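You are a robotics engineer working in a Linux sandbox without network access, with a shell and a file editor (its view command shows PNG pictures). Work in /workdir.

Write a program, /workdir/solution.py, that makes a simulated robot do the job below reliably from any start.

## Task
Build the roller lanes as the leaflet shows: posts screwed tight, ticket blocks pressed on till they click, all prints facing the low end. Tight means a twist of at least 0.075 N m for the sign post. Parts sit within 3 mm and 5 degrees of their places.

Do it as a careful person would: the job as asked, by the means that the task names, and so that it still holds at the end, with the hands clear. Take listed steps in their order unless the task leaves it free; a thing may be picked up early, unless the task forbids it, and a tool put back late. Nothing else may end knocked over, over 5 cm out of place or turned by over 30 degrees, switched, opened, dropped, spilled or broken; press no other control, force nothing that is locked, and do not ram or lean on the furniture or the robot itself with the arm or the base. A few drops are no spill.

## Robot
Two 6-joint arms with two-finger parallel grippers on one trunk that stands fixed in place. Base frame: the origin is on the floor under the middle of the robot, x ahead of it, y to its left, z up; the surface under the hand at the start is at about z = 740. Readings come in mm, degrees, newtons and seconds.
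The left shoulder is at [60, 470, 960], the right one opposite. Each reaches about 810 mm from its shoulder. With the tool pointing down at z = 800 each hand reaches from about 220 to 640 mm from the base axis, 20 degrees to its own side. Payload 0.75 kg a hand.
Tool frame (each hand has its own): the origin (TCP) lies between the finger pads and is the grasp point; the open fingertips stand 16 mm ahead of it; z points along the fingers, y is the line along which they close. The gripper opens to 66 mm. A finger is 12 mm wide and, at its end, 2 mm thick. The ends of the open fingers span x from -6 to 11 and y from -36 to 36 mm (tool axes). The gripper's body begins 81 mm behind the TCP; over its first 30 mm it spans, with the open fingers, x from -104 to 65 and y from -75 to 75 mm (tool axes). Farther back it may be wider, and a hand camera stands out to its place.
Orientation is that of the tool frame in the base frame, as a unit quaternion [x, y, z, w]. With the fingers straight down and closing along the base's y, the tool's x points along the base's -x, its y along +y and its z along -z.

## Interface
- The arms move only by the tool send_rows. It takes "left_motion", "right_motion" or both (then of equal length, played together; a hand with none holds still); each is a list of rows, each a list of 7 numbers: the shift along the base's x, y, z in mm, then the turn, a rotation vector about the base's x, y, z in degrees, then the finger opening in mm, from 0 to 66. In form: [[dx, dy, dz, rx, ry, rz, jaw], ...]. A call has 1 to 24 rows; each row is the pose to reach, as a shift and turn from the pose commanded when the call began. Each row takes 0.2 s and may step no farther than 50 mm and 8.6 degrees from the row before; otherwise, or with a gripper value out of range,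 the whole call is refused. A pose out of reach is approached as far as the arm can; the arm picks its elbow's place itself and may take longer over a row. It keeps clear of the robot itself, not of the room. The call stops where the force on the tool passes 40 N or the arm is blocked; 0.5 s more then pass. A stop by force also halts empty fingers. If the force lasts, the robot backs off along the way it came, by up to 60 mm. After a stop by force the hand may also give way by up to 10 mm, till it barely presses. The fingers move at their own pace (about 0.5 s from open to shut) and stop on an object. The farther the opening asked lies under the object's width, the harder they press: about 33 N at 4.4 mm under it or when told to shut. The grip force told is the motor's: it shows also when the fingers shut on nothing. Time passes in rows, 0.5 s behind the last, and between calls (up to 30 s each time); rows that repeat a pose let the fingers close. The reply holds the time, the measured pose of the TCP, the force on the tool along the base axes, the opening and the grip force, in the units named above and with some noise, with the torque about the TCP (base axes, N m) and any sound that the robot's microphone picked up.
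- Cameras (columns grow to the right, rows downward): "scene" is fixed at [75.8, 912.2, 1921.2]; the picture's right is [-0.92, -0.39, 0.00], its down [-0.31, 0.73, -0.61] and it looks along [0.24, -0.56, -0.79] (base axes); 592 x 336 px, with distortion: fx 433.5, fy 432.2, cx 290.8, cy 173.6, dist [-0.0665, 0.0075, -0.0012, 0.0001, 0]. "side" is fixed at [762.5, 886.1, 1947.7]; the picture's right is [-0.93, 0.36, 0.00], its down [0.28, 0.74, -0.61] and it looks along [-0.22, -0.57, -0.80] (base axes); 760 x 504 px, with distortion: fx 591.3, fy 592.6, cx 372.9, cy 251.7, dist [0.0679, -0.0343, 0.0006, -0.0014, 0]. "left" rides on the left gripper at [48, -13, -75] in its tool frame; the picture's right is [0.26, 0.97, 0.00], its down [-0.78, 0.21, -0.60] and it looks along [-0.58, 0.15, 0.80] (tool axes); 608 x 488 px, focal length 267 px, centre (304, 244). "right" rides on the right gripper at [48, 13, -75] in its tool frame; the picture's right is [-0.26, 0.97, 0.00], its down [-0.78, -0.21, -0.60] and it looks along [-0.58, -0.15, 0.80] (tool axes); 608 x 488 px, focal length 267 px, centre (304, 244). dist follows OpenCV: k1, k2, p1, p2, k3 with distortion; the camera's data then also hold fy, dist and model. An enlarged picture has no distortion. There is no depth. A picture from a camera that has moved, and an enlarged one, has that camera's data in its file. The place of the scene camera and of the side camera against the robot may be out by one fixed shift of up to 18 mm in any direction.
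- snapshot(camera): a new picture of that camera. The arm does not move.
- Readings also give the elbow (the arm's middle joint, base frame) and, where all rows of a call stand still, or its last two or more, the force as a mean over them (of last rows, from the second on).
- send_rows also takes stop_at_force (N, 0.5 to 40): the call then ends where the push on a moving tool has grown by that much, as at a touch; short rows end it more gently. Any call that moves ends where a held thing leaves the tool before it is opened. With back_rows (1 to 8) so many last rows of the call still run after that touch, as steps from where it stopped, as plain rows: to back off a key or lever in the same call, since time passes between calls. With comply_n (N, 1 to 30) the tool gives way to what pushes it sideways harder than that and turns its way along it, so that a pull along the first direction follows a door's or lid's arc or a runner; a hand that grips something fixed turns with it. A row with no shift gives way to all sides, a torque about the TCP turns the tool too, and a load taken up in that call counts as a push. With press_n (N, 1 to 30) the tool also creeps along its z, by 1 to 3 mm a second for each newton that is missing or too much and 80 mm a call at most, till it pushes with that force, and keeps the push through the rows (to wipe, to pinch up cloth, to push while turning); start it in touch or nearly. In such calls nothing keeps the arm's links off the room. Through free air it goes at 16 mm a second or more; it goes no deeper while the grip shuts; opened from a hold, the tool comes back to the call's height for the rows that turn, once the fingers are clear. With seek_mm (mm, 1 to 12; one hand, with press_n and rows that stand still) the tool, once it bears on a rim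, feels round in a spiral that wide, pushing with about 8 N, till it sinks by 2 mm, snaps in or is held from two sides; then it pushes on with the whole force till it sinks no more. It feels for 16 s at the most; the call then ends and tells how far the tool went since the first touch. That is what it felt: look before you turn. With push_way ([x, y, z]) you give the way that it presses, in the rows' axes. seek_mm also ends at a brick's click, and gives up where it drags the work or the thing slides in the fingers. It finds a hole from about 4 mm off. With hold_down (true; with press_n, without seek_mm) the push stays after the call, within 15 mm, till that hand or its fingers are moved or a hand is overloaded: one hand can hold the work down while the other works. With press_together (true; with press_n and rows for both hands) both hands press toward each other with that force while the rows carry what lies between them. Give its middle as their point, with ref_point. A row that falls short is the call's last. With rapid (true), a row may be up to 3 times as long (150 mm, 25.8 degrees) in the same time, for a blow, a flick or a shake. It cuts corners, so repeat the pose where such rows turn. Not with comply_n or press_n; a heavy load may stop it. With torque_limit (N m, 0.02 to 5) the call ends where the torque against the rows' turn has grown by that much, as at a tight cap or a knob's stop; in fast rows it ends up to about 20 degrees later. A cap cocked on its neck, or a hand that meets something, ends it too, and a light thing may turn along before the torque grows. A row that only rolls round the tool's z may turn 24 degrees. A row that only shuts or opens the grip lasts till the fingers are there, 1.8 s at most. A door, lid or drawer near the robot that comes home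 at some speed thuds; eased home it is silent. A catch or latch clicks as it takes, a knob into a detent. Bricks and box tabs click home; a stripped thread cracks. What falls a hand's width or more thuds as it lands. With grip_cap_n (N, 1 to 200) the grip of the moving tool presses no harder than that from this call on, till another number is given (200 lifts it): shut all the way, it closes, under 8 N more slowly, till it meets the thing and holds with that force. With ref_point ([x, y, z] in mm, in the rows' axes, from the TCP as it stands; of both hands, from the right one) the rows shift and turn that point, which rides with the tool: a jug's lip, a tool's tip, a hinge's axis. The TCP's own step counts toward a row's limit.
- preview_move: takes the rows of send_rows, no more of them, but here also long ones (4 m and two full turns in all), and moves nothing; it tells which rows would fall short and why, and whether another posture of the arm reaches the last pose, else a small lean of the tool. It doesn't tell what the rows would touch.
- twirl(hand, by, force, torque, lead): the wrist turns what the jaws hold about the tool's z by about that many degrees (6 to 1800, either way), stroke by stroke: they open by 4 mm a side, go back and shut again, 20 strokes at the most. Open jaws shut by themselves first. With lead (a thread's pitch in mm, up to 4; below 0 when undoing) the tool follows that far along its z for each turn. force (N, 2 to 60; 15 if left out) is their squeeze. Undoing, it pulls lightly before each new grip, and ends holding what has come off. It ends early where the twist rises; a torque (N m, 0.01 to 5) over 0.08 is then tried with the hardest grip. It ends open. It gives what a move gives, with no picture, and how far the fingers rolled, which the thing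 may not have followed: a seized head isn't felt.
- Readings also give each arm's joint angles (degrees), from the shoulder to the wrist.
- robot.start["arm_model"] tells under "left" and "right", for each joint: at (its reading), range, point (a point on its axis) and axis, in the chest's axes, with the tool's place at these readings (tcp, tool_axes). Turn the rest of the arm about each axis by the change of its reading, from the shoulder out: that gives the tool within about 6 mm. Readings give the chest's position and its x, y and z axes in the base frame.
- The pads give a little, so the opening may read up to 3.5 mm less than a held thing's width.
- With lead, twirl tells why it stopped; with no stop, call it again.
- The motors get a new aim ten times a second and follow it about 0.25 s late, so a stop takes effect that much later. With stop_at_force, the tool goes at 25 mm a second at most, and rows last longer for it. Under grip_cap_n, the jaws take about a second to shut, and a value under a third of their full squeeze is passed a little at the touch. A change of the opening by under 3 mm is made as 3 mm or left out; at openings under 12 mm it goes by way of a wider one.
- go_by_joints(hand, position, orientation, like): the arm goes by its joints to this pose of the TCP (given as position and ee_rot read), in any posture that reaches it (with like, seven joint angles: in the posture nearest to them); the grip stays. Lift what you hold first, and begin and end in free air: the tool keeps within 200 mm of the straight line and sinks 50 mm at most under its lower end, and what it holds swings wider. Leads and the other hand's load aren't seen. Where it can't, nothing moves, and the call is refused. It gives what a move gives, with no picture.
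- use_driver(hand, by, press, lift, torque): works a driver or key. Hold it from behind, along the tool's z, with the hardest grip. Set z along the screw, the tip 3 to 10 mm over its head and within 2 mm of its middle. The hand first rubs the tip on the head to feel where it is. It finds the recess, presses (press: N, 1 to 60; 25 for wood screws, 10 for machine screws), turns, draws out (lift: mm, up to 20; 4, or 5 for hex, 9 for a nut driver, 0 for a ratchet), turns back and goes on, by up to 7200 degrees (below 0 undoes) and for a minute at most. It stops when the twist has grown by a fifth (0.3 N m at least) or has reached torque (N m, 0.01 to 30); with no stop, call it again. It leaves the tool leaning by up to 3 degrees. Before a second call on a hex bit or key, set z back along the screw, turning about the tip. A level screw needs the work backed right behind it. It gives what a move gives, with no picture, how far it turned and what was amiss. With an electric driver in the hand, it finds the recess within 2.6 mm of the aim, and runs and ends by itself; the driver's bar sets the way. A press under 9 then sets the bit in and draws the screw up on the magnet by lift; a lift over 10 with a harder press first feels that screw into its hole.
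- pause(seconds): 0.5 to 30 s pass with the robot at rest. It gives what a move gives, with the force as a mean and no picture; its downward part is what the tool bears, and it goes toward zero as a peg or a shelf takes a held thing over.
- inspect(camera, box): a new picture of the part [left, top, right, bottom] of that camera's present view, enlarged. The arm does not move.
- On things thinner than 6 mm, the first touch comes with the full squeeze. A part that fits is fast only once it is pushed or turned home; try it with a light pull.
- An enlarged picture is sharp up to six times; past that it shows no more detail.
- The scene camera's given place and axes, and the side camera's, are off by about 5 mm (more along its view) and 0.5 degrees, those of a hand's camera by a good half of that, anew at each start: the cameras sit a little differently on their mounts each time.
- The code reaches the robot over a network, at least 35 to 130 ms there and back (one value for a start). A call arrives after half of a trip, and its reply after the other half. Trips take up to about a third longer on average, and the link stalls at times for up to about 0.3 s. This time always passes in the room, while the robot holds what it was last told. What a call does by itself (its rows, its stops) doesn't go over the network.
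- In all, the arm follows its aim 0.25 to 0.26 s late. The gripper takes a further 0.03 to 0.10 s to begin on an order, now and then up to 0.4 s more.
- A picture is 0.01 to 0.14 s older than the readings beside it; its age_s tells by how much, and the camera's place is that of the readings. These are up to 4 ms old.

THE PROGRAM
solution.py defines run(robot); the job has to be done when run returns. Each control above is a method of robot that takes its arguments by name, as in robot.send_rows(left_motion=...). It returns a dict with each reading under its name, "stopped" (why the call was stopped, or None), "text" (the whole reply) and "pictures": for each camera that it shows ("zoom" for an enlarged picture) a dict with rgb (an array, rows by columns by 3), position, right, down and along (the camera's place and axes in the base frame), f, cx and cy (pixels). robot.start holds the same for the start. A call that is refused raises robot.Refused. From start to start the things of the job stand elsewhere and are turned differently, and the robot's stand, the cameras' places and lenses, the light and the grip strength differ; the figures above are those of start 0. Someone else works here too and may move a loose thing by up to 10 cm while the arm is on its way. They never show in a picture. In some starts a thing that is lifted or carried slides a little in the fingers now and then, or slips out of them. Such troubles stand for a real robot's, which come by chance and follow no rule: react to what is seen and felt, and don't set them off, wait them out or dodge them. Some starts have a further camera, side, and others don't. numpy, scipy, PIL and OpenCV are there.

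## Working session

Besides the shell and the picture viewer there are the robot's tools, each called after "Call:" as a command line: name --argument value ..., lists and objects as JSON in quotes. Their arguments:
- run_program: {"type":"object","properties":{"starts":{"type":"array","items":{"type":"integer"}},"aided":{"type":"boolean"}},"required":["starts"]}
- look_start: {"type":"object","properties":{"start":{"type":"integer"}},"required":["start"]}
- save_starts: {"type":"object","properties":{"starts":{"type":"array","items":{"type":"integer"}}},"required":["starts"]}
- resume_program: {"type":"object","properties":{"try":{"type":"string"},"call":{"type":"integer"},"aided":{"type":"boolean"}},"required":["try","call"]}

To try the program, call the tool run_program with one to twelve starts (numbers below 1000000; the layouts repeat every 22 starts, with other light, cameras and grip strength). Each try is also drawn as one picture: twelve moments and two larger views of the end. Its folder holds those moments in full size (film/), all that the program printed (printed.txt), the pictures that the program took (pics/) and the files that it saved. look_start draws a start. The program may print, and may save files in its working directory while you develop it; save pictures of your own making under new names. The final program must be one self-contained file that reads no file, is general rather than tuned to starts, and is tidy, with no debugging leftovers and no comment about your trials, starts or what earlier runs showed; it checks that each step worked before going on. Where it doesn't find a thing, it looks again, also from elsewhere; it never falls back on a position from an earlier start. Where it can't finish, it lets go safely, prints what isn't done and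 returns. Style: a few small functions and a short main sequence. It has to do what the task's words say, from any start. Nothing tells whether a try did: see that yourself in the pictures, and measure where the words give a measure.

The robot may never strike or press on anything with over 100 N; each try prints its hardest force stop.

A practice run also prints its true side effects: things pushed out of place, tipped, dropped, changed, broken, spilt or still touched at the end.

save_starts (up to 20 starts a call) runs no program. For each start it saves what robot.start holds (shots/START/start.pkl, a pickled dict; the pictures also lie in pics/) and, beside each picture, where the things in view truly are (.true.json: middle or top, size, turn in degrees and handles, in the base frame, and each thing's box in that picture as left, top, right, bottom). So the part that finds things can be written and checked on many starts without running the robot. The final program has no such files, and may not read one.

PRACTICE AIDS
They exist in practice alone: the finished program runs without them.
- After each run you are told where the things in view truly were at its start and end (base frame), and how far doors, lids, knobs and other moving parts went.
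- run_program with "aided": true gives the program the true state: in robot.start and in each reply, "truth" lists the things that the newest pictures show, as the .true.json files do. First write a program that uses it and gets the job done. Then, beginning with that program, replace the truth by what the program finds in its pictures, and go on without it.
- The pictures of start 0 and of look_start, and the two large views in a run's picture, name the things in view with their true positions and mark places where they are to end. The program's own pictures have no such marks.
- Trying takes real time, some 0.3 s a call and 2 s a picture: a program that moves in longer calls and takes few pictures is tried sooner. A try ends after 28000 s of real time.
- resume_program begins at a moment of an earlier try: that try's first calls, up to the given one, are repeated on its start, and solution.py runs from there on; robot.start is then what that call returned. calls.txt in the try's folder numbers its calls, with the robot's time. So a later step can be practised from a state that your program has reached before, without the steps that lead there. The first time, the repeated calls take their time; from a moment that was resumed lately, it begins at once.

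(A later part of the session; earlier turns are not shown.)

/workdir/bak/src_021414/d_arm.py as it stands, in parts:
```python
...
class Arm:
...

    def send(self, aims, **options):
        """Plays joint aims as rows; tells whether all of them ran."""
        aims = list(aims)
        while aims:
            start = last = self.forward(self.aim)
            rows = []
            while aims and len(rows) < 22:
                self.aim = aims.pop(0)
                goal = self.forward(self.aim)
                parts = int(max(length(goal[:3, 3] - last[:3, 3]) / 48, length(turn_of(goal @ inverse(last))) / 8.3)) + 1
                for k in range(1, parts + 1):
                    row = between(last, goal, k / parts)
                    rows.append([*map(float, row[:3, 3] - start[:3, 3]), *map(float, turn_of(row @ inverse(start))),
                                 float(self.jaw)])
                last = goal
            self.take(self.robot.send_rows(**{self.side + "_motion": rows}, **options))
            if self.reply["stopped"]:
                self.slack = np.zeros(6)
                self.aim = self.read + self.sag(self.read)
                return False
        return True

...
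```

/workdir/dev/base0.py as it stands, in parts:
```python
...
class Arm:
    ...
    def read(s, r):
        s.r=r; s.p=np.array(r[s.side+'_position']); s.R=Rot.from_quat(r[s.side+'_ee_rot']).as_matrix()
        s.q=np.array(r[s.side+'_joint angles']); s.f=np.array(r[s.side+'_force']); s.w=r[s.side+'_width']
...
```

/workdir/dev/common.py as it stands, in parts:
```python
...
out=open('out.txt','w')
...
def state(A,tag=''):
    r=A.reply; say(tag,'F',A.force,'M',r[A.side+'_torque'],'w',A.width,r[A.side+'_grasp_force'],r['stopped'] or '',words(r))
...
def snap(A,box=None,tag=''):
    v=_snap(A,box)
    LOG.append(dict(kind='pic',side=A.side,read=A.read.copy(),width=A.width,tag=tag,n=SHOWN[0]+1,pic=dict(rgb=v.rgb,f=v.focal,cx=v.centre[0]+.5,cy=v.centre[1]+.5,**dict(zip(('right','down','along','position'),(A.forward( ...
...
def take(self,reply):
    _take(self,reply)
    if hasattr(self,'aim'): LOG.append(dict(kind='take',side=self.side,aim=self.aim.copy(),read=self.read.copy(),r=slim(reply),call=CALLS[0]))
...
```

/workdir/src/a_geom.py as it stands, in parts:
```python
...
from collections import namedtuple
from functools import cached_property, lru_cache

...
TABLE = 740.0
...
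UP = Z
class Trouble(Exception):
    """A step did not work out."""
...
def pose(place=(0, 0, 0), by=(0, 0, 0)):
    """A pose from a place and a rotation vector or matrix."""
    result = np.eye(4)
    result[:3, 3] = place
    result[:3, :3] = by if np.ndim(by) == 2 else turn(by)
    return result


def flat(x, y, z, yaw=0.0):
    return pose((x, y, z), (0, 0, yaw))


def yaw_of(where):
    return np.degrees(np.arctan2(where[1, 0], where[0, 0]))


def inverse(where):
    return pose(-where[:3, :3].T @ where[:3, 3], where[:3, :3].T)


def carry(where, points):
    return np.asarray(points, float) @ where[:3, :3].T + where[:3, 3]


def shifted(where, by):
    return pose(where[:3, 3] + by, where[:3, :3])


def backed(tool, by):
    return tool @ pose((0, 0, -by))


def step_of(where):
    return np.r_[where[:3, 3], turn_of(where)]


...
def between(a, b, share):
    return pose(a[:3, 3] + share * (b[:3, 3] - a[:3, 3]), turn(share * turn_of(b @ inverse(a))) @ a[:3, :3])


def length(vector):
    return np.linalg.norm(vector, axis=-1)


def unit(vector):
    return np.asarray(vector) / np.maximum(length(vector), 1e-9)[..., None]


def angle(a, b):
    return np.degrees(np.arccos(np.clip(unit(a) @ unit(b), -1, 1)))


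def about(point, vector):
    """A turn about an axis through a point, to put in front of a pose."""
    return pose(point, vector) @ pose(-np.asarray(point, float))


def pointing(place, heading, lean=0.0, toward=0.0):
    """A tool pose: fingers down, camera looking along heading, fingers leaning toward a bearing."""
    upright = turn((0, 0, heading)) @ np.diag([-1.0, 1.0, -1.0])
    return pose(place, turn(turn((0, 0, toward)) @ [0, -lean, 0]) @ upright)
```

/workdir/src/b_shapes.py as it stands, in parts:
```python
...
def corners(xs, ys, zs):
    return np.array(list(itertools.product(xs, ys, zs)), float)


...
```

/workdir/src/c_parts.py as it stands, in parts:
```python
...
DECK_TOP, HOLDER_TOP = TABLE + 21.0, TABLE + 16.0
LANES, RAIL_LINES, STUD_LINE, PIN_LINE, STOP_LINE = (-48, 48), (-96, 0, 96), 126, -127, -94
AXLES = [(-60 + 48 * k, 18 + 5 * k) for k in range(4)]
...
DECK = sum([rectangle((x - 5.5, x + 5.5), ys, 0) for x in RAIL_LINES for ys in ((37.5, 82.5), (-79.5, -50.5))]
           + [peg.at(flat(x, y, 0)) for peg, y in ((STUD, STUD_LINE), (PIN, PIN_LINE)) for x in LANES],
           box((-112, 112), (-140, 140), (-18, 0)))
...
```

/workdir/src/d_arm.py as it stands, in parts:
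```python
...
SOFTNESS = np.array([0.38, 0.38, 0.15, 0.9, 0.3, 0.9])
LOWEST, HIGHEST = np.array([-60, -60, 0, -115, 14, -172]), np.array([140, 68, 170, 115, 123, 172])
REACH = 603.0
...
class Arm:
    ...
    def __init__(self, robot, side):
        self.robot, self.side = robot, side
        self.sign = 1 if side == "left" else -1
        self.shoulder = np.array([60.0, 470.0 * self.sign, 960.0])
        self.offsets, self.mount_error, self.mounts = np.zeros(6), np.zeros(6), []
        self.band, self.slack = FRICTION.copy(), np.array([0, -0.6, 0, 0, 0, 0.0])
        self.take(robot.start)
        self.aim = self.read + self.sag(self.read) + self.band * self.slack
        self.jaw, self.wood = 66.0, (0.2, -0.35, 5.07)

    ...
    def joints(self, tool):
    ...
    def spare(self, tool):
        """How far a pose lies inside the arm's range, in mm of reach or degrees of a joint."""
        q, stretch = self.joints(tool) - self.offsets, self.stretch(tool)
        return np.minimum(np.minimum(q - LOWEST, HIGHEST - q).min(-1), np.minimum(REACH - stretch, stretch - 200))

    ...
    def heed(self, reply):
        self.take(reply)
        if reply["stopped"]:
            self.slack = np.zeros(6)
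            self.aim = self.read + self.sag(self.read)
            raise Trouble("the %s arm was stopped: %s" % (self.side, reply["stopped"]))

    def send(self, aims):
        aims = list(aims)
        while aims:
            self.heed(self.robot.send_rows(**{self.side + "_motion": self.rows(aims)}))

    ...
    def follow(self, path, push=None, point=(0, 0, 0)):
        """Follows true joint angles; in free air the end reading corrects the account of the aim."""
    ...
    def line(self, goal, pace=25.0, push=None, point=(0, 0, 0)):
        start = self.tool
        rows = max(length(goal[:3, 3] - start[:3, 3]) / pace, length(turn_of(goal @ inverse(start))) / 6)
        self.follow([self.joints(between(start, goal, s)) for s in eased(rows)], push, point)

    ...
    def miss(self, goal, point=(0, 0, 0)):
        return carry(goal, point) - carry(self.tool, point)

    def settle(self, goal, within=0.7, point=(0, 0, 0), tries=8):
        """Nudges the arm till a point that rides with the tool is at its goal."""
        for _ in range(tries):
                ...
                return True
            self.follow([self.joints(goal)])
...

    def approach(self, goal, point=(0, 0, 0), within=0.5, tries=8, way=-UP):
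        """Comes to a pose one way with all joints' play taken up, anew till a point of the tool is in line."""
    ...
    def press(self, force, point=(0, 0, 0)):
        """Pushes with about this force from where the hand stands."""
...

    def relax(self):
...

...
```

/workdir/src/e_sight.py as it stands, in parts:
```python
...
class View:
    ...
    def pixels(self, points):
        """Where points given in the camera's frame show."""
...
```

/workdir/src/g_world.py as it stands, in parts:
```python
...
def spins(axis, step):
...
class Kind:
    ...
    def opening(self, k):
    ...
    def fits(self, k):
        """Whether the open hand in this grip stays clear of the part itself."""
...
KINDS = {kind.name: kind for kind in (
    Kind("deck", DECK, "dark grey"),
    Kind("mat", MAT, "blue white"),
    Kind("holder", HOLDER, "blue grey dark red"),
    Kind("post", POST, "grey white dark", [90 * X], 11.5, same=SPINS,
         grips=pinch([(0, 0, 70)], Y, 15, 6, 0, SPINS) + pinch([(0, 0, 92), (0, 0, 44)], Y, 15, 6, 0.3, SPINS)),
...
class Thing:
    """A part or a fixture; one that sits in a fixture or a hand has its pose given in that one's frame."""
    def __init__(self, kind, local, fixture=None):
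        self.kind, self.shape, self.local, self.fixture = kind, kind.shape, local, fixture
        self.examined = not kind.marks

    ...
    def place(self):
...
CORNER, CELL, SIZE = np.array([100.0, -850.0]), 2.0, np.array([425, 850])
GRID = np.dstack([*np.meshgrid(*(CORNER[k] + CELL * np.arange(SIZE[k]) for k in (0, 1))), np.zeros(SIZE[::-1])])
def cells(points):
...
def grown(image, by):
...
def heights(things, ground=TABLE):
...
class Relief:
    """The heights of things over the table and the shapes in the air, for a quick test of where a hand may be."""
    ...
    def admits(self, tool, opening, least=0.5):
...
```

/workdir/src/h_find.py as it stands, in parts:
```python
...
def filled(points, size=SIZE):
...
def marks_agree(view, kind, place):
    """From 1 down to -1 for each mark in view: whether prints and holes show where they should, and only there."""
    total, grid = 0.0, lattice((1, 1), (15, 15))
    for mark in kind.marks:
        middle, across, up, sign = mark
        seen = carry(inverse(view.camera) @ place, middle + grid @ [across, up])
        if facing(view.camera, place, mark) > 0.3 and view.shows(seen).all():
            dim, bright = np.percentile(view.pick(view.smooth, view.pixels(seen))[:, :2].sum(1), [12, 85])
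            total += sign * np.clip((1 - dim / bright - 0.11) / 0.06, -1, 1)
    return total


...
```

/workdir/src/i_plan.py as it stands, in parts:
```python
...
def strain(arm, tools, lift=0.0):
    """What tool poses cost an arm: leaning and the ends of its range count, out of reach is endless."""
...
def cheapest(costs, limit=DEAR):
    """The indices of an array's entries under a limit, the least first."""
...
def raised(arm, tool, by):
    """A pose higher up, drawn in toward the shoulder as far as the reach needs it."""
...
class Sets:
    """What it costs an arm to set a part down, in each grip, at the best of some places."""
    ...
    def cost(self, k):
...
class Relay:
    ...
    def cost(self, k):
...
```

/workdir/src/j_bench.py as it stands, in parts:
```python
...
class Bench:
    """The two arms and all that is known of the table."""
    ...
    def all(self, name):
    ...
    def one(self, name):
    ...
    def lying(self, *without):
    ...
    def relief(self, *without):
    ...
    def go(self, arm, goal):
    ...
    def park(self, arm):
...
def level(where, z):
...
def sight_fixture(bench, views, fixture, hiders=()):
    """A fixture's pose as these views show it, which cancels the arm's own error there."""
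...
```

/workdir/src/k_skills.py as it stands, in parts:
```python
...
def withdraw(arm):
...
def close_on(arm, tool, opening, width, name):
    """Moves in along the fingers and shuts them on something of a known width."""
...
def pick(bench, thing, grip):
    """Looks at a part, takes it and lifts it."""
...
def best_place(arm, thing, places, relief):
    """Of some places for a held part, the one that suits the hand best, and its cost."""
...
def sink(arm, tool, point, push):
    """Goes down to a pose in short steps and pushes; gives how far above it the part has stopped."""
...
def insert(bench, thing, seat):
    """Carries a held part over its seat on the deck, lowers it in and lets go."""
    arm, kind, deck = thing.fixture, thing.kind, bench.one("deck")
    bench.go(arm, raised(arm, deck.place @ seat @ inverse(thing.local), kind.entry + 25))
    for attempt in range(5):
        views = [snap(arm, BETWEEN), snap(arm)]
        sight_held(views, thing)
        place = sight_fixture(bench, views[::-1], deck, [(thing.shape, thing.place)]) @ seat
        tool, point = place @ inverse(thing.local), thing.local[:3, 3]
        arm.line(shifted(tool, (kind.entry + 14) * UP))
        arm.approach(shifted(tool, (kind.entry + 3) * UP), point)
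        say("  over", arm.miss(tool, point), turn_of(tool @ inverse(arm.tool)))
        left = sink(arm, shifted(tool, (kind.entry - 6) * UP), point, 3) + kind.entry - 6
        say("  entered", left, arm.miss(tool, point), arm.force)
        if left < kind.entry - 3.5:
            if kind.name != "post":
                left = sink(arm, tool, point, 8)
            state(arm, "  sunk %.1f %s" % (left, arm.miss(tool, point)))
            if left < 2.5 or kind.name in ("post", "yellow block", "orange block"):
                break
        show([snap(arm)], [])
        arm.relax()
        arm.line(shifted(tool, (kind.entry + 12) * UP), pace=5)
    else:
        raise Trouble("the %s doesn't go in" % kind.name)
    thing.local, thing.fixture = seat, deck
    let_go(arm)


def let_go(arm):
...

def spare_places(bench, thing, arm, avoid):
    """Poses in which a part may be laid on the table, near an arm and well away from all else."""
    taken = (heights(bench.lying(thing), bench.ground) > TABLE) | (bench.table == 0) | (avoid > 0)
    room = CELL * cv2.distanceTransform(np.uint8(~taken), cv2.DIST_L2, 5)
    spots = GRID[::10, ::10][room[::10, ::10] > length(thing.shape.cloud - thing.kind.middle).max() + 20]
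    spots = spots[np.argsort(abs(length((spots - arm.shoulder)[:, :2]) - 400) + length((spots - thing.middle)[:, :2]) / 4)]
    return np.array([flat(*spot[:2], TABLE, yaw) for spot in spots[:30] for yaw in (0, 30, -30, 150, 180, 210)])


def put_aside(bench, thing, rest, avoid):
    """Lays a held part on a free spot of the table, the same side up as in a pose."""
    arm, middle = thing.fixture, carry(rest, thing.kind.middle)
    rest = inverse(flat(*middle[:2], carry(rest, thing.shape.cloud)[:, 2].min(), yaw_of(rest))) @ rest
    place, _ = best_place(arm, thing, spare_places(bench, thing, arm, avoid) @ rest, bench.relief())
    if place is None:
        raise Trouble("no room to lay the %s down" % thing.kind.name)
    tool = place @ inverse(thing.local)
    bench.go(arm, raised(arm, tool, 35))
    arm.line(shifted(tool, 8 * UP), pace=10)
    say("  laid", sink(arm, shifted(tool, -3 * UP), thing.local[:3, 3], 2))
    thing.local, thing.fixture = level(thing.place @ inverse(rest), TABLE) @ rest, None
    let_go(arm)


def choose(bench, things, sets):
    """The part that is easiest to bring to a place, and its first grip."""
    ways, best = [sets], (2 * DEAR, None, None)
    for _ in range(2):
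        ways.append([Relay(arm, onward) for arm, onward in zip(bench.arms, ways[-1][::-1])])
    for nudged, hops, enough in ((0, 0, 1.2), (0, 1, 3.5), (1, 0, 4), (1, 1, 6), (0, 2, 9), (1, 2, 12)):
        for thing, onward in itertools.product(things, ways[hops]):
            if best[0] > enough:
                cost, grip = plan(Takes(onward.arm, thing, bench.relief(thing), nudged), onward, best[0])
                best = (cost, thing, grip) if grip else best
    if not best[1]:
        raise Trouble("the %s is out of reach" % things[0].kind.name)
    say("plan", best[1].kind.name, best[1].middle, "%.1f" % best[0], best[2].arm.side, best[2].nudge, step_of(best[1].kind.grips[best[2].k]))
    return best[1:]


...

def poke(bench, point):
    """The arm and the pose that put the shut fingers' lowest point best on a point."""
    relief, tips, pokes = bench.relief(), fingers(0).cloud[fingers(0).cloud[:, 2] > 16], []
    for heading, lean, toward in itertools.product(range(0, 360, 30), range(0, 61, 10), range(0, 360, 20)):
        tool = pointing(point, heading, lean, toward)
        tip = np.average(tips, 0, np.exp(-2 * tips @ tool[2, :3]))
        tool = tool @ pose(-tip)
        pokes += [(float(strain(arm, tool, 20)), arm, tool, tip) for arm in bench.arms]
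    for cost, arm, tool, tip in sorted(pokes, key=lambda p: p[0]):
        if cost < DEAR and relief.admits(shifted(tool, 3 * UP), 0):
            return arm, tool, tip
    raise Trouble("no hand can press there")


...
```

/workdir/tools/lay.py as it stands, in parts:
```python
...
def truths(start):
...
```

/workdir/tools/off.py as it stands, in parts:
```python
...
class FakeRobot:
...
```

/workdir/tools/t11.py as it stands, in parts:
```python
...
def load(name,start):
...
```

```bash
cd /workdir && grep -l "stroke" runs/*/out.txt; f=$(grep -l "stroke" runs/*/out.txt | tail -1); grep -A1 "stroke" $f | cut -c1-200 | head -60; grep -h "heard" runs/*/out.txt | cut -c1-100 | sort | uniq -c | head; tail -3 runs/026_start4/calls.txt | cut -c1-300
```

```text
runs/013_start1/out.txt
runs/017_start1/out.txt
runs/018_start1/out.txt
stroke right 22 0.0
  fixture deck 0.72 412 [-0.11 -0.19  0.5   0.16  0.23 -0.06] [0.1  0.12 0.21 0.08 0.08 0.05]
--
  stroke [ 0.38  0.54 -1.28] [ 300.86 -205.23  840.33] F [-0.6  1.5 -0.3] M [0.15, -0.18, 0.02] w 13.6 32.1  
      [([420.0, -154.0, 756.0], 92.0, 0), ([292.0, -110.0, 821.0], 61.0, 0)]
  stroke [0.19 1.   0.33] [ 301.05 -205.7   838.72] F [3.7 6.5 0.2] M [-0.1, 0.29, 0.01] w 13.6 32.3  
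      [([420.0, -154.0, 756.0], 92.0, 0), ([292.0, -109.0, 821.0], 61.0, 0)]
  stroke [0.57 0.69 1.79] [ 300.67 -205.39  837.26] F [ 3.4  4.1 -0.7] M [0.3, -0.09, -0.01] w 13.6 32.1  
      [([420.0, -154.0, 756.0], 92.0, 0), ([292.0, -109.0, 821.0], 61.0, 0)]
  stroke [-0.3   1.29  0.3 ] [ 301.55 -205.99  838.75] F [ 4.3  5.5 -0.1] M [0.16, 0.06, 0.01] w 13.6 31.4  
      [([420.0, -154.0, 756.0], 92.0, 0), ([292.0, -109.0, 821.0], 61.0, 0)]
  stroke [-0.41  1.04  1.06] [ 301.65 -205.73  837.99] F [3.4 2.1 1. ] M [-0.19, 0.05, 0.08] w 13.6 32.3  
      [([420.0, -154.0, 756.0], 92.0, 0), ([292.0, -109.0, 821.0], 61.0, 0)]
  stroke [0.81 0.51 1.8 ] [ 300.43 -205.2   837.25] F [5.1 5.2 0.5] M [-0.03, 0.27, -0.07] w 13.6 32.0  
      [([420.0, -154.0, 756.0], 92.0, 0), ([292.0, -109.0, 821.0], 61.0, 0)]
  stroke [0.23 0.62 0.92] [ 301.01 -205.31  838.13] F [1.8 2.4 0. ] M [0.26, -0.16, 0.09] w 13.6 32.4  
      [([420.0, -154.0, 756.0], 92.0, 0), ([292.0, -109.0, 821.0], 61.0, 0)]
  stroke [-0.13  0.72  1.78] [ 301.37 -205.42  837.27] F [6.1 5.3 0.5] M [-0.05, 0.18, 0.12] w 13.6 32.0  
      [([420.0, -154.0, 756.0], 92.0, 0), ([292.0, -109.0, 821.0], 61.0, 0)]
  stroke [-1.42  1.46  1.15] [ 302.66 -206.15  837.9 ] F [ 2.1  3.  -0.3] M [0.21, -0.25, 0.24] w 13.6 32.5  
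      [([420.0, -154.0, 756.0], 92.0, 0), ([292.0, -109.0, 821.0], 61.0, 0)]
      1     <180> heard: snap
      1   press 16 [ 0.36 -0.6   1.59] F [-2.5  3.3 21.2] M [-0.26, -0.2, -0.03] w 0.0 18.4  heard: snap
182 312.4 s send_rows
183 313.7 s send_rows
184 315.1 s send_rows
```

```bash
cd /workdir && grep -v "^  *\[s" runs/017_start1/out.txt | cut -c1-200 | tail -32; tail -30 runs/013_start1/out.txt | cut -c1-200
```

```text
  fixture holder 0.88 600 [ 0.41 -0.58  0.03 -0.06  0.02  0.04] [0.05 0.08 0.11 0.09 0.08 0.03]
  at grip [-1.09  0.15 -0.44]
  shut [ 515.95 -361.67  788.46] F [-7.8 -1.8  1.7] M [0.08, -0.18, -0.03] w 15.4 32.1  
  lifted [ 515.75 -361.25  809.89] F [-0.3 -2.  -5.7] M [0.11, -0.18, -0.03] w 15.4 31.9  
  held rail 0.79 432 [-1.24  0.15  0.52 -0.19  0.04  0.19] [0.04 0.02 0.07 0.06 0.07 0.03]
  fixture deck 0.95 100 [-0.44  1.31  0.01 -0.01 -0.01  0.09] [0.07 0.22 0.15 0.16 0.13 0.14]
  over [ -0.09  -0.19 -15.48] [0.02 0.04 0.16]
  entered 4.302956742142669 [ 0.15  0.33 -4.3 ] [3.  3.7 1.3]
  sunk 0.5 [-0.31  0.3  -0.51] [408.47 -57.05 792.91] F [ 9.7  9.5 14.7] M [-0.18, 0.37, 0.02] w 15.4 32.1  
TRUE [([416.0, -58.0, 784.0], 92.0, 0, [750.0, 817.0]), ([484.0, -408.0, 778.0], -110.0, 0, [745.0, 812.0]), ([467.0, -455.0, 778.0], -110.0, 0, [745.0, 812.0])]
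plan rail right 126 0.43020336747169385 0.18845754781032814 0.24174581966136574 [   0.    -33.5    27.   -127.28  127.28    0.  ]
  fixture holder 0.78 664 [-0.4   0.43 -0.    0.28 -0.02  0.06] [0.05 0.06 0.13 0.06 0.07 0.03]
  at grip [0.17 0.07 0.52]
  shut [ 457.87 -394.1   782.59] F [ 3.2  0.6 -0.3] M [0.07, -0.14, 0.0] w 15.4 31.7  
  lifted [ 460.94 -393.53  805.79] F [-0.9 -0.6 -6.2] M [0.03, -0.17, 0.04] w 15.4 32.1  
  held rail 0.67 395 [-0.15  0.13 -0.37 -0.18 -0.11  0.44] [0.05 0.03 0.08 0.07 0.08 0.04]
  fixture deck 0.87 199 [ 0.25 -0.4   0.06 -0.18  0.19  0.08] [0.09 0.11 0.1  0.11 0.09 0.07]
  over [  0.06   0.17 -13.37] [ 0.17 -0.07  0.12]
  entered 0.342141201073332 [-0.54  0.35 -0.34] [-2.9 -3.2  3.5]
  sunk 0.3 [-0.95 -0.31 -0.27] [ 457.16 -150.14  787.22] F [-3.6 -2.6 16.1] M [0.13, 0.04, 0.0] w 15.4 31.9  
TRUE [([416.0, -58.0, 784.0], 92.0, 0, [750.0, 817.0]), ([420.0, -153.0, 784.0], 92.0, 0, [750.0, 817.0]), ([467.0, -455.0, 778.0], -110.0, 0, [745.0, 812.0])]
plan rail right 54 0.4586463456245867 0.16996670648994358 0.2886796391346431 [   0.     14.5    32.   -127.28  127.28    0.  ]
  fixture holder 0.76 339 [-0.02  0.03 -0.48 -0.04  0.05 -0.18] [0.05 0.13 0.16 0.09 0.05 0.05]
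  at grip [0.69 0.47 0.35]
  shut [ 485.49 -457.91  787.  ] F [ 2.8 -0.3  5.7] M [-0.04, 0.33, -0.02] w 15.4 32.5  
  lifted [ 486.22 -458.03  809.4 ] F [-0.1  0.  -6.4] M [0.0, -0.24, 0.0] w 15.4 31.6  
  held rail 0.82 434 [-0.46  0.17 -1.39 -0.44 -0.57 -0.34] [0.04 0.03 0.07 0.06 0.1  0.05]
  fixture deck 0.91 192 [-0.14 -1.28  1.44 -0.03  0.3   0.03] [0.04 0.16 0.09 0.2  0.15 0.13]
  over [ -0.38  -0.02 -13.18] [0.02 0.14 0.07]
  entered 0.8330048439336224 [ 1.22  0.63 -0.83] [ 0.  -1.6  1.9]
  sunk -0.7 [-0.    0.28  0.66] [ 413.29 -248.14  791.87] F [-1.6 -0.1 11.9] M [0.11, -0.14, -0.02] w 15.4 32.2  
TRUE [([416.0, -58.0, 784.0], 92.0, 0, [750.0, 817.0]), ([420.0, -153.0, 784.0], 92.0, 0, [750.0, 817.0]), ([423.0, -250.0, 784.0], 92.0, 0, [750.0, 817.0])]
[ 0.25 -0.16  0.18]
gripped [ 489.92 -521.18  843.74] F [-1.7 -0.4  1.4] M [-0.11, -0.07, 0.01] w 13.6 31.6 None
creep 4 [1.1  0.09 4.03] [-0.03 -0.31  0.01] [-2.5 -1.3  1.8] 13.6 None
creep 8 [ 3.02 -0.01  7.78] [-0.08 -0.87  0.09] [-4.1  0.5 -2. ] 13.6 None
creep 12 [ 3.26 -0.3  10.88] [-0.04 -1.16  0.1 ] [-2.7 -0.7 -2.7] 13.6 None
creep 16 [ 3.74 -0.4  13.72] [-0.08 -1.5   0.06] [-1.7 -1.3 -4.5] 13.6 None
creep 20 [ 4.03 -0.29 16.36] [-0.09 -1.82  0.06] [ 0.6  0.6 -4.4] 13.6 None
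lifted [ 492.37 -522.52  944.7 ] F [-0.3 -0.4 -4.9] M [0.01, -0.22, 0.02] w 13.6 31.9 None
444.1123365794236 [57.03 25.1  96.95  0.   57.95 77.03] [[ 0.   -1.   -0.   -0.45]
 [-1.   -0.    0.   -1.3 ]
 [-0.    0.   -1.   89.54]
 [ 0.    0.    0.    1.  ]]
0.6818181818181818 [ 424.44 -151.17  757.84] [0.16 0.13 0.4  0.18 0.28 0.08]
[-0.29  0.4   0.95]
creep 2.0 [ 0.59  0.45 -0.08] [ 0.17  0.06 -0.17] [0.5 1.1 3.2] 13.6 None
creep 4.0 [ 0.27  0.   -1.34] [ 0.07  0.12 -0.17] [1.7 0.5 7.7] 13.6 None
creep 6.0 [-0.15 -1.34 -3.08] [-0.16  0.25 -0.09] [ 4.1  3.  13. ] 13.6 None
creep 8.0 [-0.85 -1.91 -4.88] [-0.36  0.39 -0.07] [ 0.6  0.4 14.1] 13.6 None
creep 10.0 [-1.3  -2.49 -6.77] [-0.47  0.48 -0.08] [ 1.8  0.6 15.4] 13.6 None
creep 12.0 [-1.8  -3.43 -9.09] [-0.64  0.57 -0.07] [ 1.5 -0.1 17. ] 13.6 None
creep 14.0 [ -2.03  -3.81 -10.89] [-0.76  0.65 -0.08] [ 0.8  0.  19. ] 13.6 None
clock: 67.8 | fingers rolled: 60.0 | strokes: 1 | stopped: the grip shut on nothing
twirl [ 296.09 -102.73  855.95] F [2.7 3.4 2.7] M [-0.13, 0.16, -0.03] w 0.3 0.0 the grip shut on nothing
[ 56.79  24.38  96.02   0.51  61.13 159.53]
clock: 69.9 | fingers rolled: 0.0 | strokes: 0 | stopped: the jaws are shut, and hold nothing
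twirl [ 296.09 -102.73  855.95] F [2.6 2.5 2.1] M [-0.15, 0.18, 0.01] w 0.3 0.0 the jaws are shut, and hold nothing
[ 56.79  24.38  96.02   0.51  61.13 159.53]
clock: 72.0 | fingers rolled: 0.0 | strokes: 0 | stopped: the jaws are shut, and hold nothing
twirl [ 296.09 -102.73  855.95] F [2.3 2.7 2.4] M [-0.19, 0.16, 0.01] w 0.3 0.1 the jaws are shut, and hold nothing
[ 56.79  24.38  96.02   0.51  61.13 159.53]
```

```bash
cd /workdir && sed -i 's/np.array(\[-60, -60, 0, -115, 14, -172\])/np.array([-60, -60, 14, -115, 14, -172])/' src/d_arm.py && cat > tools/t41.py <<'EOF'
from lay import *
say=lambda *a:None
def world(s):
    B=Bench(FakeRobot(s)); W=pickle.load(open(f'/workdir/tmp/stock_{s}.pkl','rb')); B.table,B.ground=W['table'],W['ground']
    for n,p,f in W['things']:
        B.things.append(Thing(KINDS[n],p,f and B.one(f))); B.things[-1].examined=True
    for t in B.all('header'):
        h=[x for x in truths(s) if x['name']=='header sign'][0]
        if abs((yaw_of(t.place)-h['yaw']+180)%360-180)>90: t.local=t.local@about((0,-12,0),180*Z)
    return B
SEATS=[('post',flat(x,126,0)) for x in LANES]+[('rail',flat(x,0,0)) for x in RAIL_LINES]+[('roller',flat(x,*a)) for a in AXLES for x in LANES]+[('yellow block',flat(-48,-127,0)),('orange block',flat(48,-127,0))]+[('stop',flat(x,-94,5)) for x in LANES]+[('header',flat(0,126,100))]
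def setcosts(B):
    deck=B.one('deck'); out=[]; made=[]
    for name,seat in SEATS:
        kind=KINDS[name]; rel=B.relief(); sets=[Sets(a,kind,deck.place@seat@kind.same,rel) for a in B.arms]; best=99
        for p in sets:
            for k, in cheapest(p.least,min(best,9)):
                if p.least[k]>=best: break
                best=min(best,p.cost(k))
        out.append(best); made.append(Thing(kind,seat,deck)); B.things.append(made[-1])
    B.things=[t for t in B.things if t not in made]
    return out
if __name__=='__main__':
  for s in map(int,sys.argv[1:]):
    B=world(s); d=B.one('deck'); p=d.local; edge=GRID[cells(p[:3,3])[1],:,0][B.table[cells(p[:3,3])[1]]>0].min()
    B.things=[t for t in B.things if t.kind.name!='roller']
    print(s,np.rint(p[:2,3]),round(yaw_of(p)),'edge',edge,end=' ')
    for dx in (0,-45,-90,-130):
        d.local=shifted(p,[dx,0,0]); c=setcosts(B); w=int(np.argmax(c)); print('| %d: %s %.1f (%d>4)'%(dx,SEATS[w][0][:4],c[w],sum(x>4 for x in c)),end=' ')
        if max(c)<3: break
    print(flush=True)
EOF
cd tools; export OMP_NUM_THREADS=1; (python3 t41.py 0 1 2 3 4 5 6 7 8 9 > ../tmp/a.txt 2>&1 & python3 t41.py 10 11 12 13 14 15 16 17 18 19 > ../tmp/b.txt 2>&1; wait); cat ../tmp/a.txt ../tmp/b.txt
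```

```text
0 [497.  63.] 3 edge 218.0 | 0: rail 99.0 (1>4) | -45: roll 1.2 (0>4) 
1 [ 424. -150.] 91 edge 220.0 | 0: roll 1.1 (0>4) 
2 [526. -12.] -90 edge 264.0 | 0: roll 99.0 (2>4) | -45: head 3.4 (0>4) | -90: head 1.9 (0>4) 
3 [526.   9.] -95 edge 266.0 | 0: roll 99.0 (2>4) | -45: head 2.8 (0>4) 
4 [405.  78.] -88 edge 222.0 | 0: roll 1.2 (0>4) 
5 [508.  -3.] 88 edge 272.0 | 0: yell 99.0 (4>4) | -45: yell 99.0 (2>4) | -90: oran 99.0 (1>4) | -130: roll 1.1 (0>4) 
6 [461. -18.] -85 edge 268.0 | 0: head 2.5 (0>4) 
7 [420. -56.] -89 edge 218.0 | 0: roll 1.3 (0>4) 
8 [497. -23.] -88 edge 274.0 | 0: head 5.2 (1>4) | -45: head 2.2 (0>4) 
9 [436.  49.] -89 edge 216.0 | 0: head 1.4 (0>4) 
10 [526.  40.] -87 edge 262.0 | 0: roll 99.0 (2>4) | -45: roll 2.3 (0>4) 
11 [518. 104.] -1 edge 264.0 | 0: rail 99.0 (3>4) | -45: oran 2.1 (0>4) 
12 [577.  44.] -81 edge 312.0 | 0: post 99.0 (6>4) | -45: roll 99.0 (2>4) | -90: post 2.3 (0>4) 
13 [419. -59.] -98 edge 216.0 | 0: roll 1.2 (0>4) 
14 [467.  -5.] -97 edge 220.0 | 0: head 1.9 (0>4) 
15 [513. -63.] -91 edge 268.0 | 0: roll 99.0 (1>4) | -45: head 1.8 (0>4) 
16 [531. -19.] -83 edge 268.0 | 0: roll 99.0 (2>4) | -45: head 2.8 (0>4) 
17 [448. 115.] -93 edge 268.0 | 0: roll 1.2 (0>4) 
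18 [510.  11.] 102 edge 262.0 | 0: yell 99.0 (3>4) | -45: yell 99.0 (1>4) | -90: yell 99.0 (1>4) | -130: yell 99.0 (1>4) 
19 [ 493. -127.] -86 edge 272.0 | 0: head 2.3 (0>4) 
```

```bash
cd /workdir && cp -r src bak/src_ctx5a && python3 - <<'EOF'
import re
def sub(p,a,b):
    s=open(p).read(); assert a in s,(p,a); open(p,'w').write(s.replace(a,b,1))
# arm: options, snaps
sub('src/d_arm.py','self.jaw, self.wood = 66.0, (0.2, -0.35, 5.07)','self.jaw, self.wood, self.snapped = 66.0, (0.2, -0.35, 5.07), False')
sub('src/d_arm.py','''        self.take(reply)
        if reply["stopped"]:''','''        self.take(reply)
        self.snapped |= "snap" in reply["text"]
        if reply["stopped"]:''')
sub('src/d_arm.py','''    def send(self, aims):
        aims = list(aims)
        while aims:
            self.heed(self.robot.send_rows(**{self.side + "_motion": self.rows(aims)}))''','''    def send(self, aims, **options):
        aims = list(aims)
        while aims:
            self.heed(self.robot.send_rows(**{self.side + "_motion": self.rows(aims)}, **options))''')
sub('src/g_world.py','self.examined = not kind.marks','self.examined, self.fast = not kind.marks, False')
# marks: remove shading
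sub('src/h_find.py','''            dim, bright = np.percentile(view.pick(view.smooth, view.pixels(seen))[:, :2].sum(1), [12, 85])
''','''            light, ramp = view.pick(view.smooth, view.pixels(seen))[:, :2].sum(1), np.c_[grid, np.ones(len(grid))]
            dim, bright = np.percentile(light / (ramp @ np.linalg.lstsq(ramp, light, rcond=None)[0]), [12, 85])
''')
s=open('src/k_skills.py').read(); s=s[:s.index('\n\ndef poke(')]; open('src/k_skills.py','w').write(s)
sub('src/k_skills.py','''    bench.go(arm, raised(arm, deck.place @ seat @ inverse(thing.local), kind.entry + 25))
''','''    bench.go(arm, raised(arm, deck.place @ seat @ inverse(thing.local), kind.entry + 25))
    arm.snapped = False
''')
sub('src/k_skills.py','''    thing.local, thing.fixture = seat, deck
''','''    thing.local, thing.fixture, thing.fast = seat, deck, arm.snapped
''')
EOF
cat > src/l_fasten.py <<'EOF'


# ---------------------------------------------------------------- fastening

def hover(bench, arm, tool, by):
    """Goes over a pose near the deck and gives how the deck is shifted as seen from there."""
    deck = bench.one("deck")
    before = deck.place
    bench.park(bench.other(arm))
    arm.grip(66)
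    bench.go(arm, raised(arm, backed(tool, 15), by))
    return sight_fixture(bench, [snap(arm)], deck) @ inverse(before)


def tiptoe(point, heading, lean, toward):
    """A tool pose that has the lowest corner of the shut finger tips at a point, and that corner."""
    tool, tips = pointing(point, heading, lean, toward), corners((-4, 10), (-2, 2), [17])
    tip = np.average(tips, 0, np.exp(-2 * tips @ tool[2, :3]))
    return tool @ pose(-tip), tip


def press_home(bench, block):
    """Presses a ticket block down with the finger tips, harder and harder, till it clicks."""
    relief = bench.relief()
    pokes = [tiptoe(carry(block.place, 32 * Z), *way)
             for way in itertools.product(range(0, 360, 30), range(0, 61, 10), range(0, 360, 20))]
    costs = np.array([strain(arm, np.array([tool for tool, _ in pokes]), 20) for arm in bench.arms])
    for side, n in cheapest(costs):
        arm, (tool, tip) = bench.arms[side], pokes[n]
        if relief.admits(shifted(tool, 3 * UP), 0):
            break
    else:
        raise Trouble("no hand can press on the %s" % block.kind.name)
    tool, arm.snapped = hover(bench, arm, tool, 40) @ tool, False
    arm.grip(0)
    arm.line(shifted(tool, 15 * UP))
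    arm.approach(shifted(tool, 7 * UP), tip, within=1.5, tries=3)
    say("  touch", sink(arm, tool, tip, 4))
    with suppress(Trouble):
        for force in range(9, 34, 3):
            if not arm.snapped:
                arm.press(-force * UP, tip)
                state(arm, "  press %d %s" % (force, arm.miss(tool, tip)))
    block.fast = arm.snapped
    arm.relax()
    withdraw(arm)


def strokes(arm, post, relief):
    """The runs of tool poses in which an arm can turn a post clockwise, with their costs."""
    for tilt in range(-50, 51, 10):
        tools = post.place @ spins(-Z, 8) @ pose((0, 0, 72), (180, 0, 0)) @ pose(by=tilt * Y) @ pose((-2.5, 0, -6))
        rolls, costs = arm.joints(tools)[:, 5], strain(arm, tools)
        good = [cost < 3 and relief.admits(tool, 30) for cost, tool in zip(costs, tools)] & (abs(rolls - np.roll(rolls, 1)) < 30)
        for first in range(len(tools)):
            run = (first + np.arange(np.cumprod(np.roll(good, -first))[:22].sum())) % len(tools)
            if len(run) > 4:
                yield costs[run].mean() + 20 / len(run), arm, tools[run]


def screw(bench, post):
    """Turns a post down its stud, stroke by stroke, till the twist says that it is tight."""
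    relief = bench.relief(post)
    options = [stroke for arm in bench.arms for stroke in strokes(arm, post, relief)]
    if not options:
        raise Trouble("no hand can turn the post")
    _, arm, stroke = min(options, key=lambda option: option[0])
    say("stroke", arm.side, len(stroke), angle(stroke[0, :3, 2], -UP))
    middle, turned, stiff = len(stroke) // 2, 0, 0
    stroke = hover(bench, arm, stroke[middle], 55) @ stroke
    path = arm.joints(stroke)
    arm.grip(34)
    arm.line(stroke[middle], pace=10)
    arm.follow(path[middle::-1])
    while turned < 7 * 360 and not post.fast:
        arm.settle(stroke[0], 1.5, tries=2)
        arm.grip(0)
        if not 11 < arm.width < 17:
            raise Trouble("the fingers missed the post")
        try:
            arm.send(arm.aims([path[0], *path], -2 * UP), torque_limit=0.11)
            stiff = 0
        except Trouble:
            stiff += 1
        done = length(path - arm.read - arm.offsets).argmin()
        turned += 8 * done
        post.fast = stiff >= 3
        state(arm, "  stroke %d %s" % (turned, arm.miss(stroke[done])))
        arm.grip(34)
        arm.follow(path[done::-1])
        peek(arm, "sign post")
    withdraw(arm)


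# ---------------------------------------------------------------- moving the deck

SEATS = [("post", [flat(x, STUD_LINE, 0) for x in LANES]), ("rail", [flat(x, 0, 0) for x in RAIL_LINES]),
         ("roller", [flat(x, *axle) for axle in AXLES for x in LANES]),
         ("yellow block", [flat(LANES[0], PIN_LINE, 0)]), ("orange block", [flat(LANES[1], PIN_LINE, 0)]),
         ("stop", [flat(x, STOP_LINE, 5) for x in LANES]), ("header", [flat(0, STUD_LINE, 100)])]


def in_order(deck):
    """The kinds and seats in the leaflet's order; within a step the far seats come first."""
    return [(name, seat) for name, seats in SEATS for seat in sorted(seats, key=lambda s: -(deck.place @ s)[0, 3])]


def working_poses(deck):
    """For each seat the tool poses, in the deck's frame, that can fill it when its turn comes, and their costs."""
    built = [deck]
    for name, seat in in_order(deck):
        kind, relief = KINDS[name], Relief(built, TABLE)
        ks = [k for k, tool in enumerate(deck.place @ seat @ kind.grips)
              if tool[2, 2] < -0.4 and relief.admits(tool, kind.opening(k)) and kind.fits(k)]
        built.append(Thing(kind, seat, deck))
        yield seat @ kind.grips[ks], kind.costs[ks], kind.entry + 15


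def sweep(start, end):
    return filled(cells(np.vstack([carry(where, DECK.solids[0]) for where in (start, end)])))


def best_spot(bench):
    """The pose on the table, near its own, in which the deck's hardest seat is easiest to fill."""
    deck = bench.one("deck")
    here, poses = deck.place, list(working_poses(deck))
    blocked = grown(np.uint8((heights(bench.all("mat") + bench.all("holder"), bench.ground) > TABLE) | (bench.table == 0)), 5)
    blocked, askance = blocked * (1 - sweep(here, here)), (yaw_of(here) + 45) % 90 - 45

    def hardest(where):
        return max(min((strain(arm, where @ tools, lift) + costs).min() for arm in bench.arms) for tools, costs, lift in poses)

    best = hardest(here) - 2, here
    for step in sorted(itertools.product(range(-130, -20, 15), range(-100, 101, 20), (0, -askance)), key=length):
        there, toll = shifted(here @ flat(0, 0, 0, step[2]), (*step[:2], 0)), length(step) / 80
        if toll + 1 < best[0] and not (blocked * sweep(here, there)).any():
            best = min(best, (hardest(there) + toll, there), key=lambda spot: spot[0])
    say("spot", hardest(here), best[0], step_of(here), step_of(best[1]))
    return best[1]


def take_peg(bench, arm, peg, move):
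    """Pinches a peg of the deck from the arm's own side, with the jaws closing along the pull."""
    relief, other = bench.relief(bench.one("deck")), bench.other(arm)
    for lean, heading in itertools.product((25, 35, 45), (90, -90)):
        tool, tip = tiptoe(peg + 2 * UP, heading, lean, -90 * arm.sign)
        tool = shifted(tool, 3 * (tool[:3, 2] * [1, 1, 0] + unit(tool[:3, 2] * [1, 1, 0])))
        if all(arm.spare(at) > 5 and relief.admits(at, 24) for at in (tool, move @ tool, backed(tool, 50))):
            arm.grip(66)
            bench.go(arm, backed(tool, 50))
            shift = inverse(bench.one("deck").place)
            shift = sight_fixture(bench, [snap(arm)], bench.one("deck")) @ shift
            return close_on(arm, shift @ tool, 24, 8, "deck's peg")
    raise Trouble("the %s hand can't take hold of the deck" % arm.side)


def pull_deck(bench, goal):
    """Both hands slide the deck to a pose by its two near pegs."""
    deck = bench.one("deck")
    pegs = carry(deck.place, corners(LANES, (STUD_LINE, PIN_LINE), [0]))
    pegs = sorted(pegs[np.argsort(pegs[:, 0])[:2]], key=lambda peg: -peg[1])
    for arm, peg in zip(bench.arms, pegs):
        take_peg(bench, arm, peg, goal @ inverse(deck.place))
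    start, holds = deck.place, [inverse(deck.place) @ arm.tool for arm in bench.arms]
    pulls = [np.zeros(3), np.zeros(3)]
    count = int(length((goal - start)[:3, 3]) / 15) + 1
    for share in [*np.linspace(0, 1, count + 1)[1:], 1, 1, 1]:
        tools = [between(start, goal, share) @ hold for hold in holds]
        rows = {arm.side + "_motion": arm.rows(arm.aims([arm.joints(between(arm.tool, tool, s)) for s in (0.3, 0.6, 1, 1)], pull))
                for arm, tool, pull in zip(bench.arms, tools, pulls)}
        reply = bench.robot.send_rows(**rows)
        for arm, tool, pull in zip(bench.arms, tools, pulls):
            arm.heed(reply)
            pull += 0.25 * arm.miss(tool) * [1, 1, 0]
            state(arm, "  pull %s %s" % (arm.miss(tool), pull))
        deck.local = level(between(*(arm.tool @ inverse(hold) for arm, hold in zip(bench.arms, holds)), 0.5), DECK_TOP)
        if length((goal - deck.place)[:3, 3]) < 4:
            break
    for arm in bench.arms:
        arm.relax()
    for arm in bench.arms:
        arm.grip(24)
        arm.line(backed(arm.tool, 50), pace=10)


def place_deck(bench):
    """Brings the deck within easy reach, after laying aside what is in its way."""
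    deck, goal = bench.one("deck"), best_spot(bench)
    if length((goal - deck.place)[:3, 3]) > 15:
        way = grown(sweep(deck.place, goal), 24)
        for thing in bench.things:
            if thing.kind.entry and not thing.fixture and (way * (heights([thing]) > TABLE)).any():
                move_aside(bench, thing, way)
        pull_deck(bench, goal)
    deck.fast = True
EOF
python3 - <<'EOF'
def sub(p,a,b):
    s=open(p).read(); assert a in s,(p,a); open(p,'w').write(s.replace(a,b,1))
sub('/workdir/src/a_geom.py','from functools','from contextlib import suppress\nfrom functools')
s=open('/workdir/src/k_skills.py').read(); a=s.index('def spare_places'); b=s.index('def choose')
s=s[:a]+'''def spare_places(bench, thing, arm, avoid):
    """Poses in which a part may be laid on the table, the same side up, near an arm and well away from all else."""
    taken = (heights(bench.lying(thing), bench.ground) > TABLE) | (bench.table == 0) | (avoid > 0)
    room = CELL * cv2.distanceTransform(np.uint8(~taken), cv2.DIST_L2, 5)
    spots = GRID[::10, ::10][room[::10, ::10] > length(thing.shape.cloud - thing.kind.middle).max() + 20]
    spots = spots[np.argsort(abs(length((spots - arm.shoulder)[:, :2]) - 400) + length((spots - thing.middle)[:, :2]) / 4)]
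    under = flat(*thing.middle[:2], carry(thing.place, thing.shape.cloud)[:, 2].min(), yaw_of(thing.place))
    return np.array([flat(*spot[:2], TABLE, yaw) for spot in spots[:12] for yaw in range(0, 360, 45)]) @ inverse(under) @ thing.place


def move_aside(bench, thing, avoid):
    """Takes a part and lays it on a free spot of the table."""
    relief = bench.relief(thing)
    sets = [Sets(arm, thing.kind, spare_places(bench, thing, arm, avoid), relief) for arm in bench.arms]
    _, grip = choose(bench, [thing], sets, relays=False)
    pick(bench, thing, grip)
    arm = grip.arm
    place, _ = best_place(arm, thing, sets[arm.side == "right"].places, relief)
    if place is None:
        raise Trouble("no room to lay the %s down" % thing.kind.name)
    tool = place @ inverse(thing.local)
    bench.go(arm, raised(arm, tool, 35))
    arm.line(shifted(tool, 8 * UP), pace=10)
    say("  laid", sink(arm, shifted(tool, -3 * UP), thing.local[:3, 3], 2))
    thing.local, thing.fixture = shifted(place, (thing.place - place)[:3, 3] * [1, 1, 0]), None
    let_go(arm)


'''+s[b:]
s=s.replace('def choose(bench, things, sets):','def choose(bench, things, sets, relays=True):').replace('if best[0] > enough:','if best[0] > enough and (relays or not hops):')
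open('/workdir/src/k_skills.py','w').write(s)
EOF
cat >> dev/common.py <<'EOF'
def peek(A,name):
    if 'truth' in A.robot.start:
        T=A.robot.snapshot(camera='scene')['truth']; say('      TRUE',[(t['centre'],t['yaw'],t['tilt']) for t in T if t['name']==name])
EOF
cat > tools/t42.py <<'EOF'
from t41 import *
say=print
for s in map(int,sys.argv[1:]):
    B=world(s); t0=time.time(); print(s,end=' '); g=best_spot(B); d=B.one('deck'); way=grown(sweep(d.place,g),24)
    if length((g-d.place)[:3,3])>15: print('     aside',[t.kind.name for t in B.things if t.kind.entry and not t.fixture and (way*(heights([t])>TABLE)).any()],'%.0fs'%(time.time()-t0),flush=True)
    pickle.dump(g,open(f'/workdir/tmp/spot_{s}.pkl','wb'))
EOF
cd tools; export OMP_NUM_THREADS=1; (python3 t42.py 0 1 2 3 4 5 6 7 8 9 > ../tmp/a.txt 2>&1 & python3 t42.py 10 11 12 13 14 15 16 17 18 19 > ../tmp/b.txt 2>&1; wait); cat ../tmp/a.txt ../tmp/b.txt
```

```text
0      aside ['roller', 'roller'] 1s
1 2      aside [] 1s
3      aside [] 1s
4 5 6 7 8      aside [] 1s
9 10      aside ['roller', 'roller'] 1s
11      aside ['roller', 'roller'] 0s
12      aside ['yellow block', 'roller', 'roller'] 1s
13 14 15 16      aside ['roller'] 1s
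17 18 19 
```

```bash
cd /workdir/tools; sed -i 's/^say=print/import off; off.say=print/' t42.py; python3 t42.py $(seq 0 19)
```

```text
0 spot inf 1.6667589762227695 [497.3   62.85 761.     0.     0.     3.17] [457.3   62.85 761.     0.     0.     3.17]
     aside ['roller', 'roller'] 1s
1 spot 1.0554073088664968 -0.9445926911335032 [ 423.66 -150.4   761.      0.      0.     91.46] [ 423.66 -150.4   761.      0.      0.     91.46]
2 spot inf 2.4201552517382927 [526.39 -11.85 761.     0.     0.   -89.93] [411.39 -31.85 761.     0.     0.   -89.93]
     aside [] 1s
3 spot inf 2.4723991988041694 [526.49   8.68 761.    -0.    -0.   -94.69] [411.49  28.68 761.    -0.    -0.   -90.  ]
     aside [] 1s
4 spot 0.9073385936197165 -1.0926614063802835 [405.24  77.54 761.     0.     0.   -88.47] [405.24  77.54 761.     0.     0.   -88.47]
5 spot inf inf [507.95  -3.1  761.     0.     0.    88.07] [507.95  -3.1  761.     0.     0.    88.07]
6 spot 2.5280408621118937 0.5280408621118937 [460.66 -17.56 761.     0.     0.   -85.18] [460.66 -17.56 761.     0.     0.   -85.18]
7 spot 1.0488529852806086 -0.9511470147193914 [419.85 -55.92 761.     0.     0.   -88.6 ] [419.85 -55.92 761.     0.     0.   -88.6 ]
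8 spot 5.2355793360262535 2.0449674143081604 [497.15 -23.17 761.     0.     0.   -88.02] [427.15 -63.17 761.    -0.    -0.   -90.  ]
     aside [] 1s
9 spot 1.3538523165148628 -0.6461476834851372 [435.6   49.13 761.     0.     0.   -89.33] [435.6   49.13 761.     0.     0.   -89.33]
10 spot inf 2.118802729517778 [526.02  39.58 761.     0.     0.   -86.64] [456.02  79.58 761.     0.     0.   -86.64]
     aside ['roller', 'roller'] 1s
11 spot inf 1.9145167486441368 [517.98 103.6  761.     0.     0.    -1.12] [447.98 103.6  761.     0.     0.    -1.12]
     aside ['roller', 'roller'] 1s
12 spot inf 2.6845384359844235 [577.49  43.71 761.     0.     0.   -80.92] [492.49  83.71 761.     0.     0.   -80.92]
     aside ['yellow block', 'roller', 'roller'] 1s
13 spot 1.0020147667766235 -0.9979852332233765 [419.38 -59.44 761.    -0.    -0.   -97.62] [419.38 -59.44 761.    -0.    -0.   -97.62]
14 spot 1.9474430497573403 -0.05255695024265972 [467.25  -4.65 761.    -0.    -0.   -96.59] [467.25  -4.65 761.    -0.    -0.   -96.59]
15 spot 3.5443764314460386 1.5443764314460386 [512.63 -63.13 761.    -0.    -0.   -91.35] [512.63 -63.13 761.    -0.    -0.   -91.35]
16 spot inf 2.4440600046773193 [530.77 -19.41 761.     0.     0.   -83.04] [415.77 -39.41 761.     0.     0.   -90.  ]
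     aside ['roller'] 1s
17 spot 0.9135162628698894 -1.0864837371301106 [447.61 114.75 761.    -0.    -0.   -93.04] [447.61 114.75 761.    -0.    -0.   -93.04]
18 spot inf inf [510.33  10.86 761.     0.     0.   101.82] [510.33  10.86 761.     0.     0.   101.82]
19 spot 2.3414841389363725 0.3414841389363725 [ 492.68 -127.11  761.      0.      0.    -86.44] [ 492.68 -127.11  761.      0.      0.    -86.44]
```

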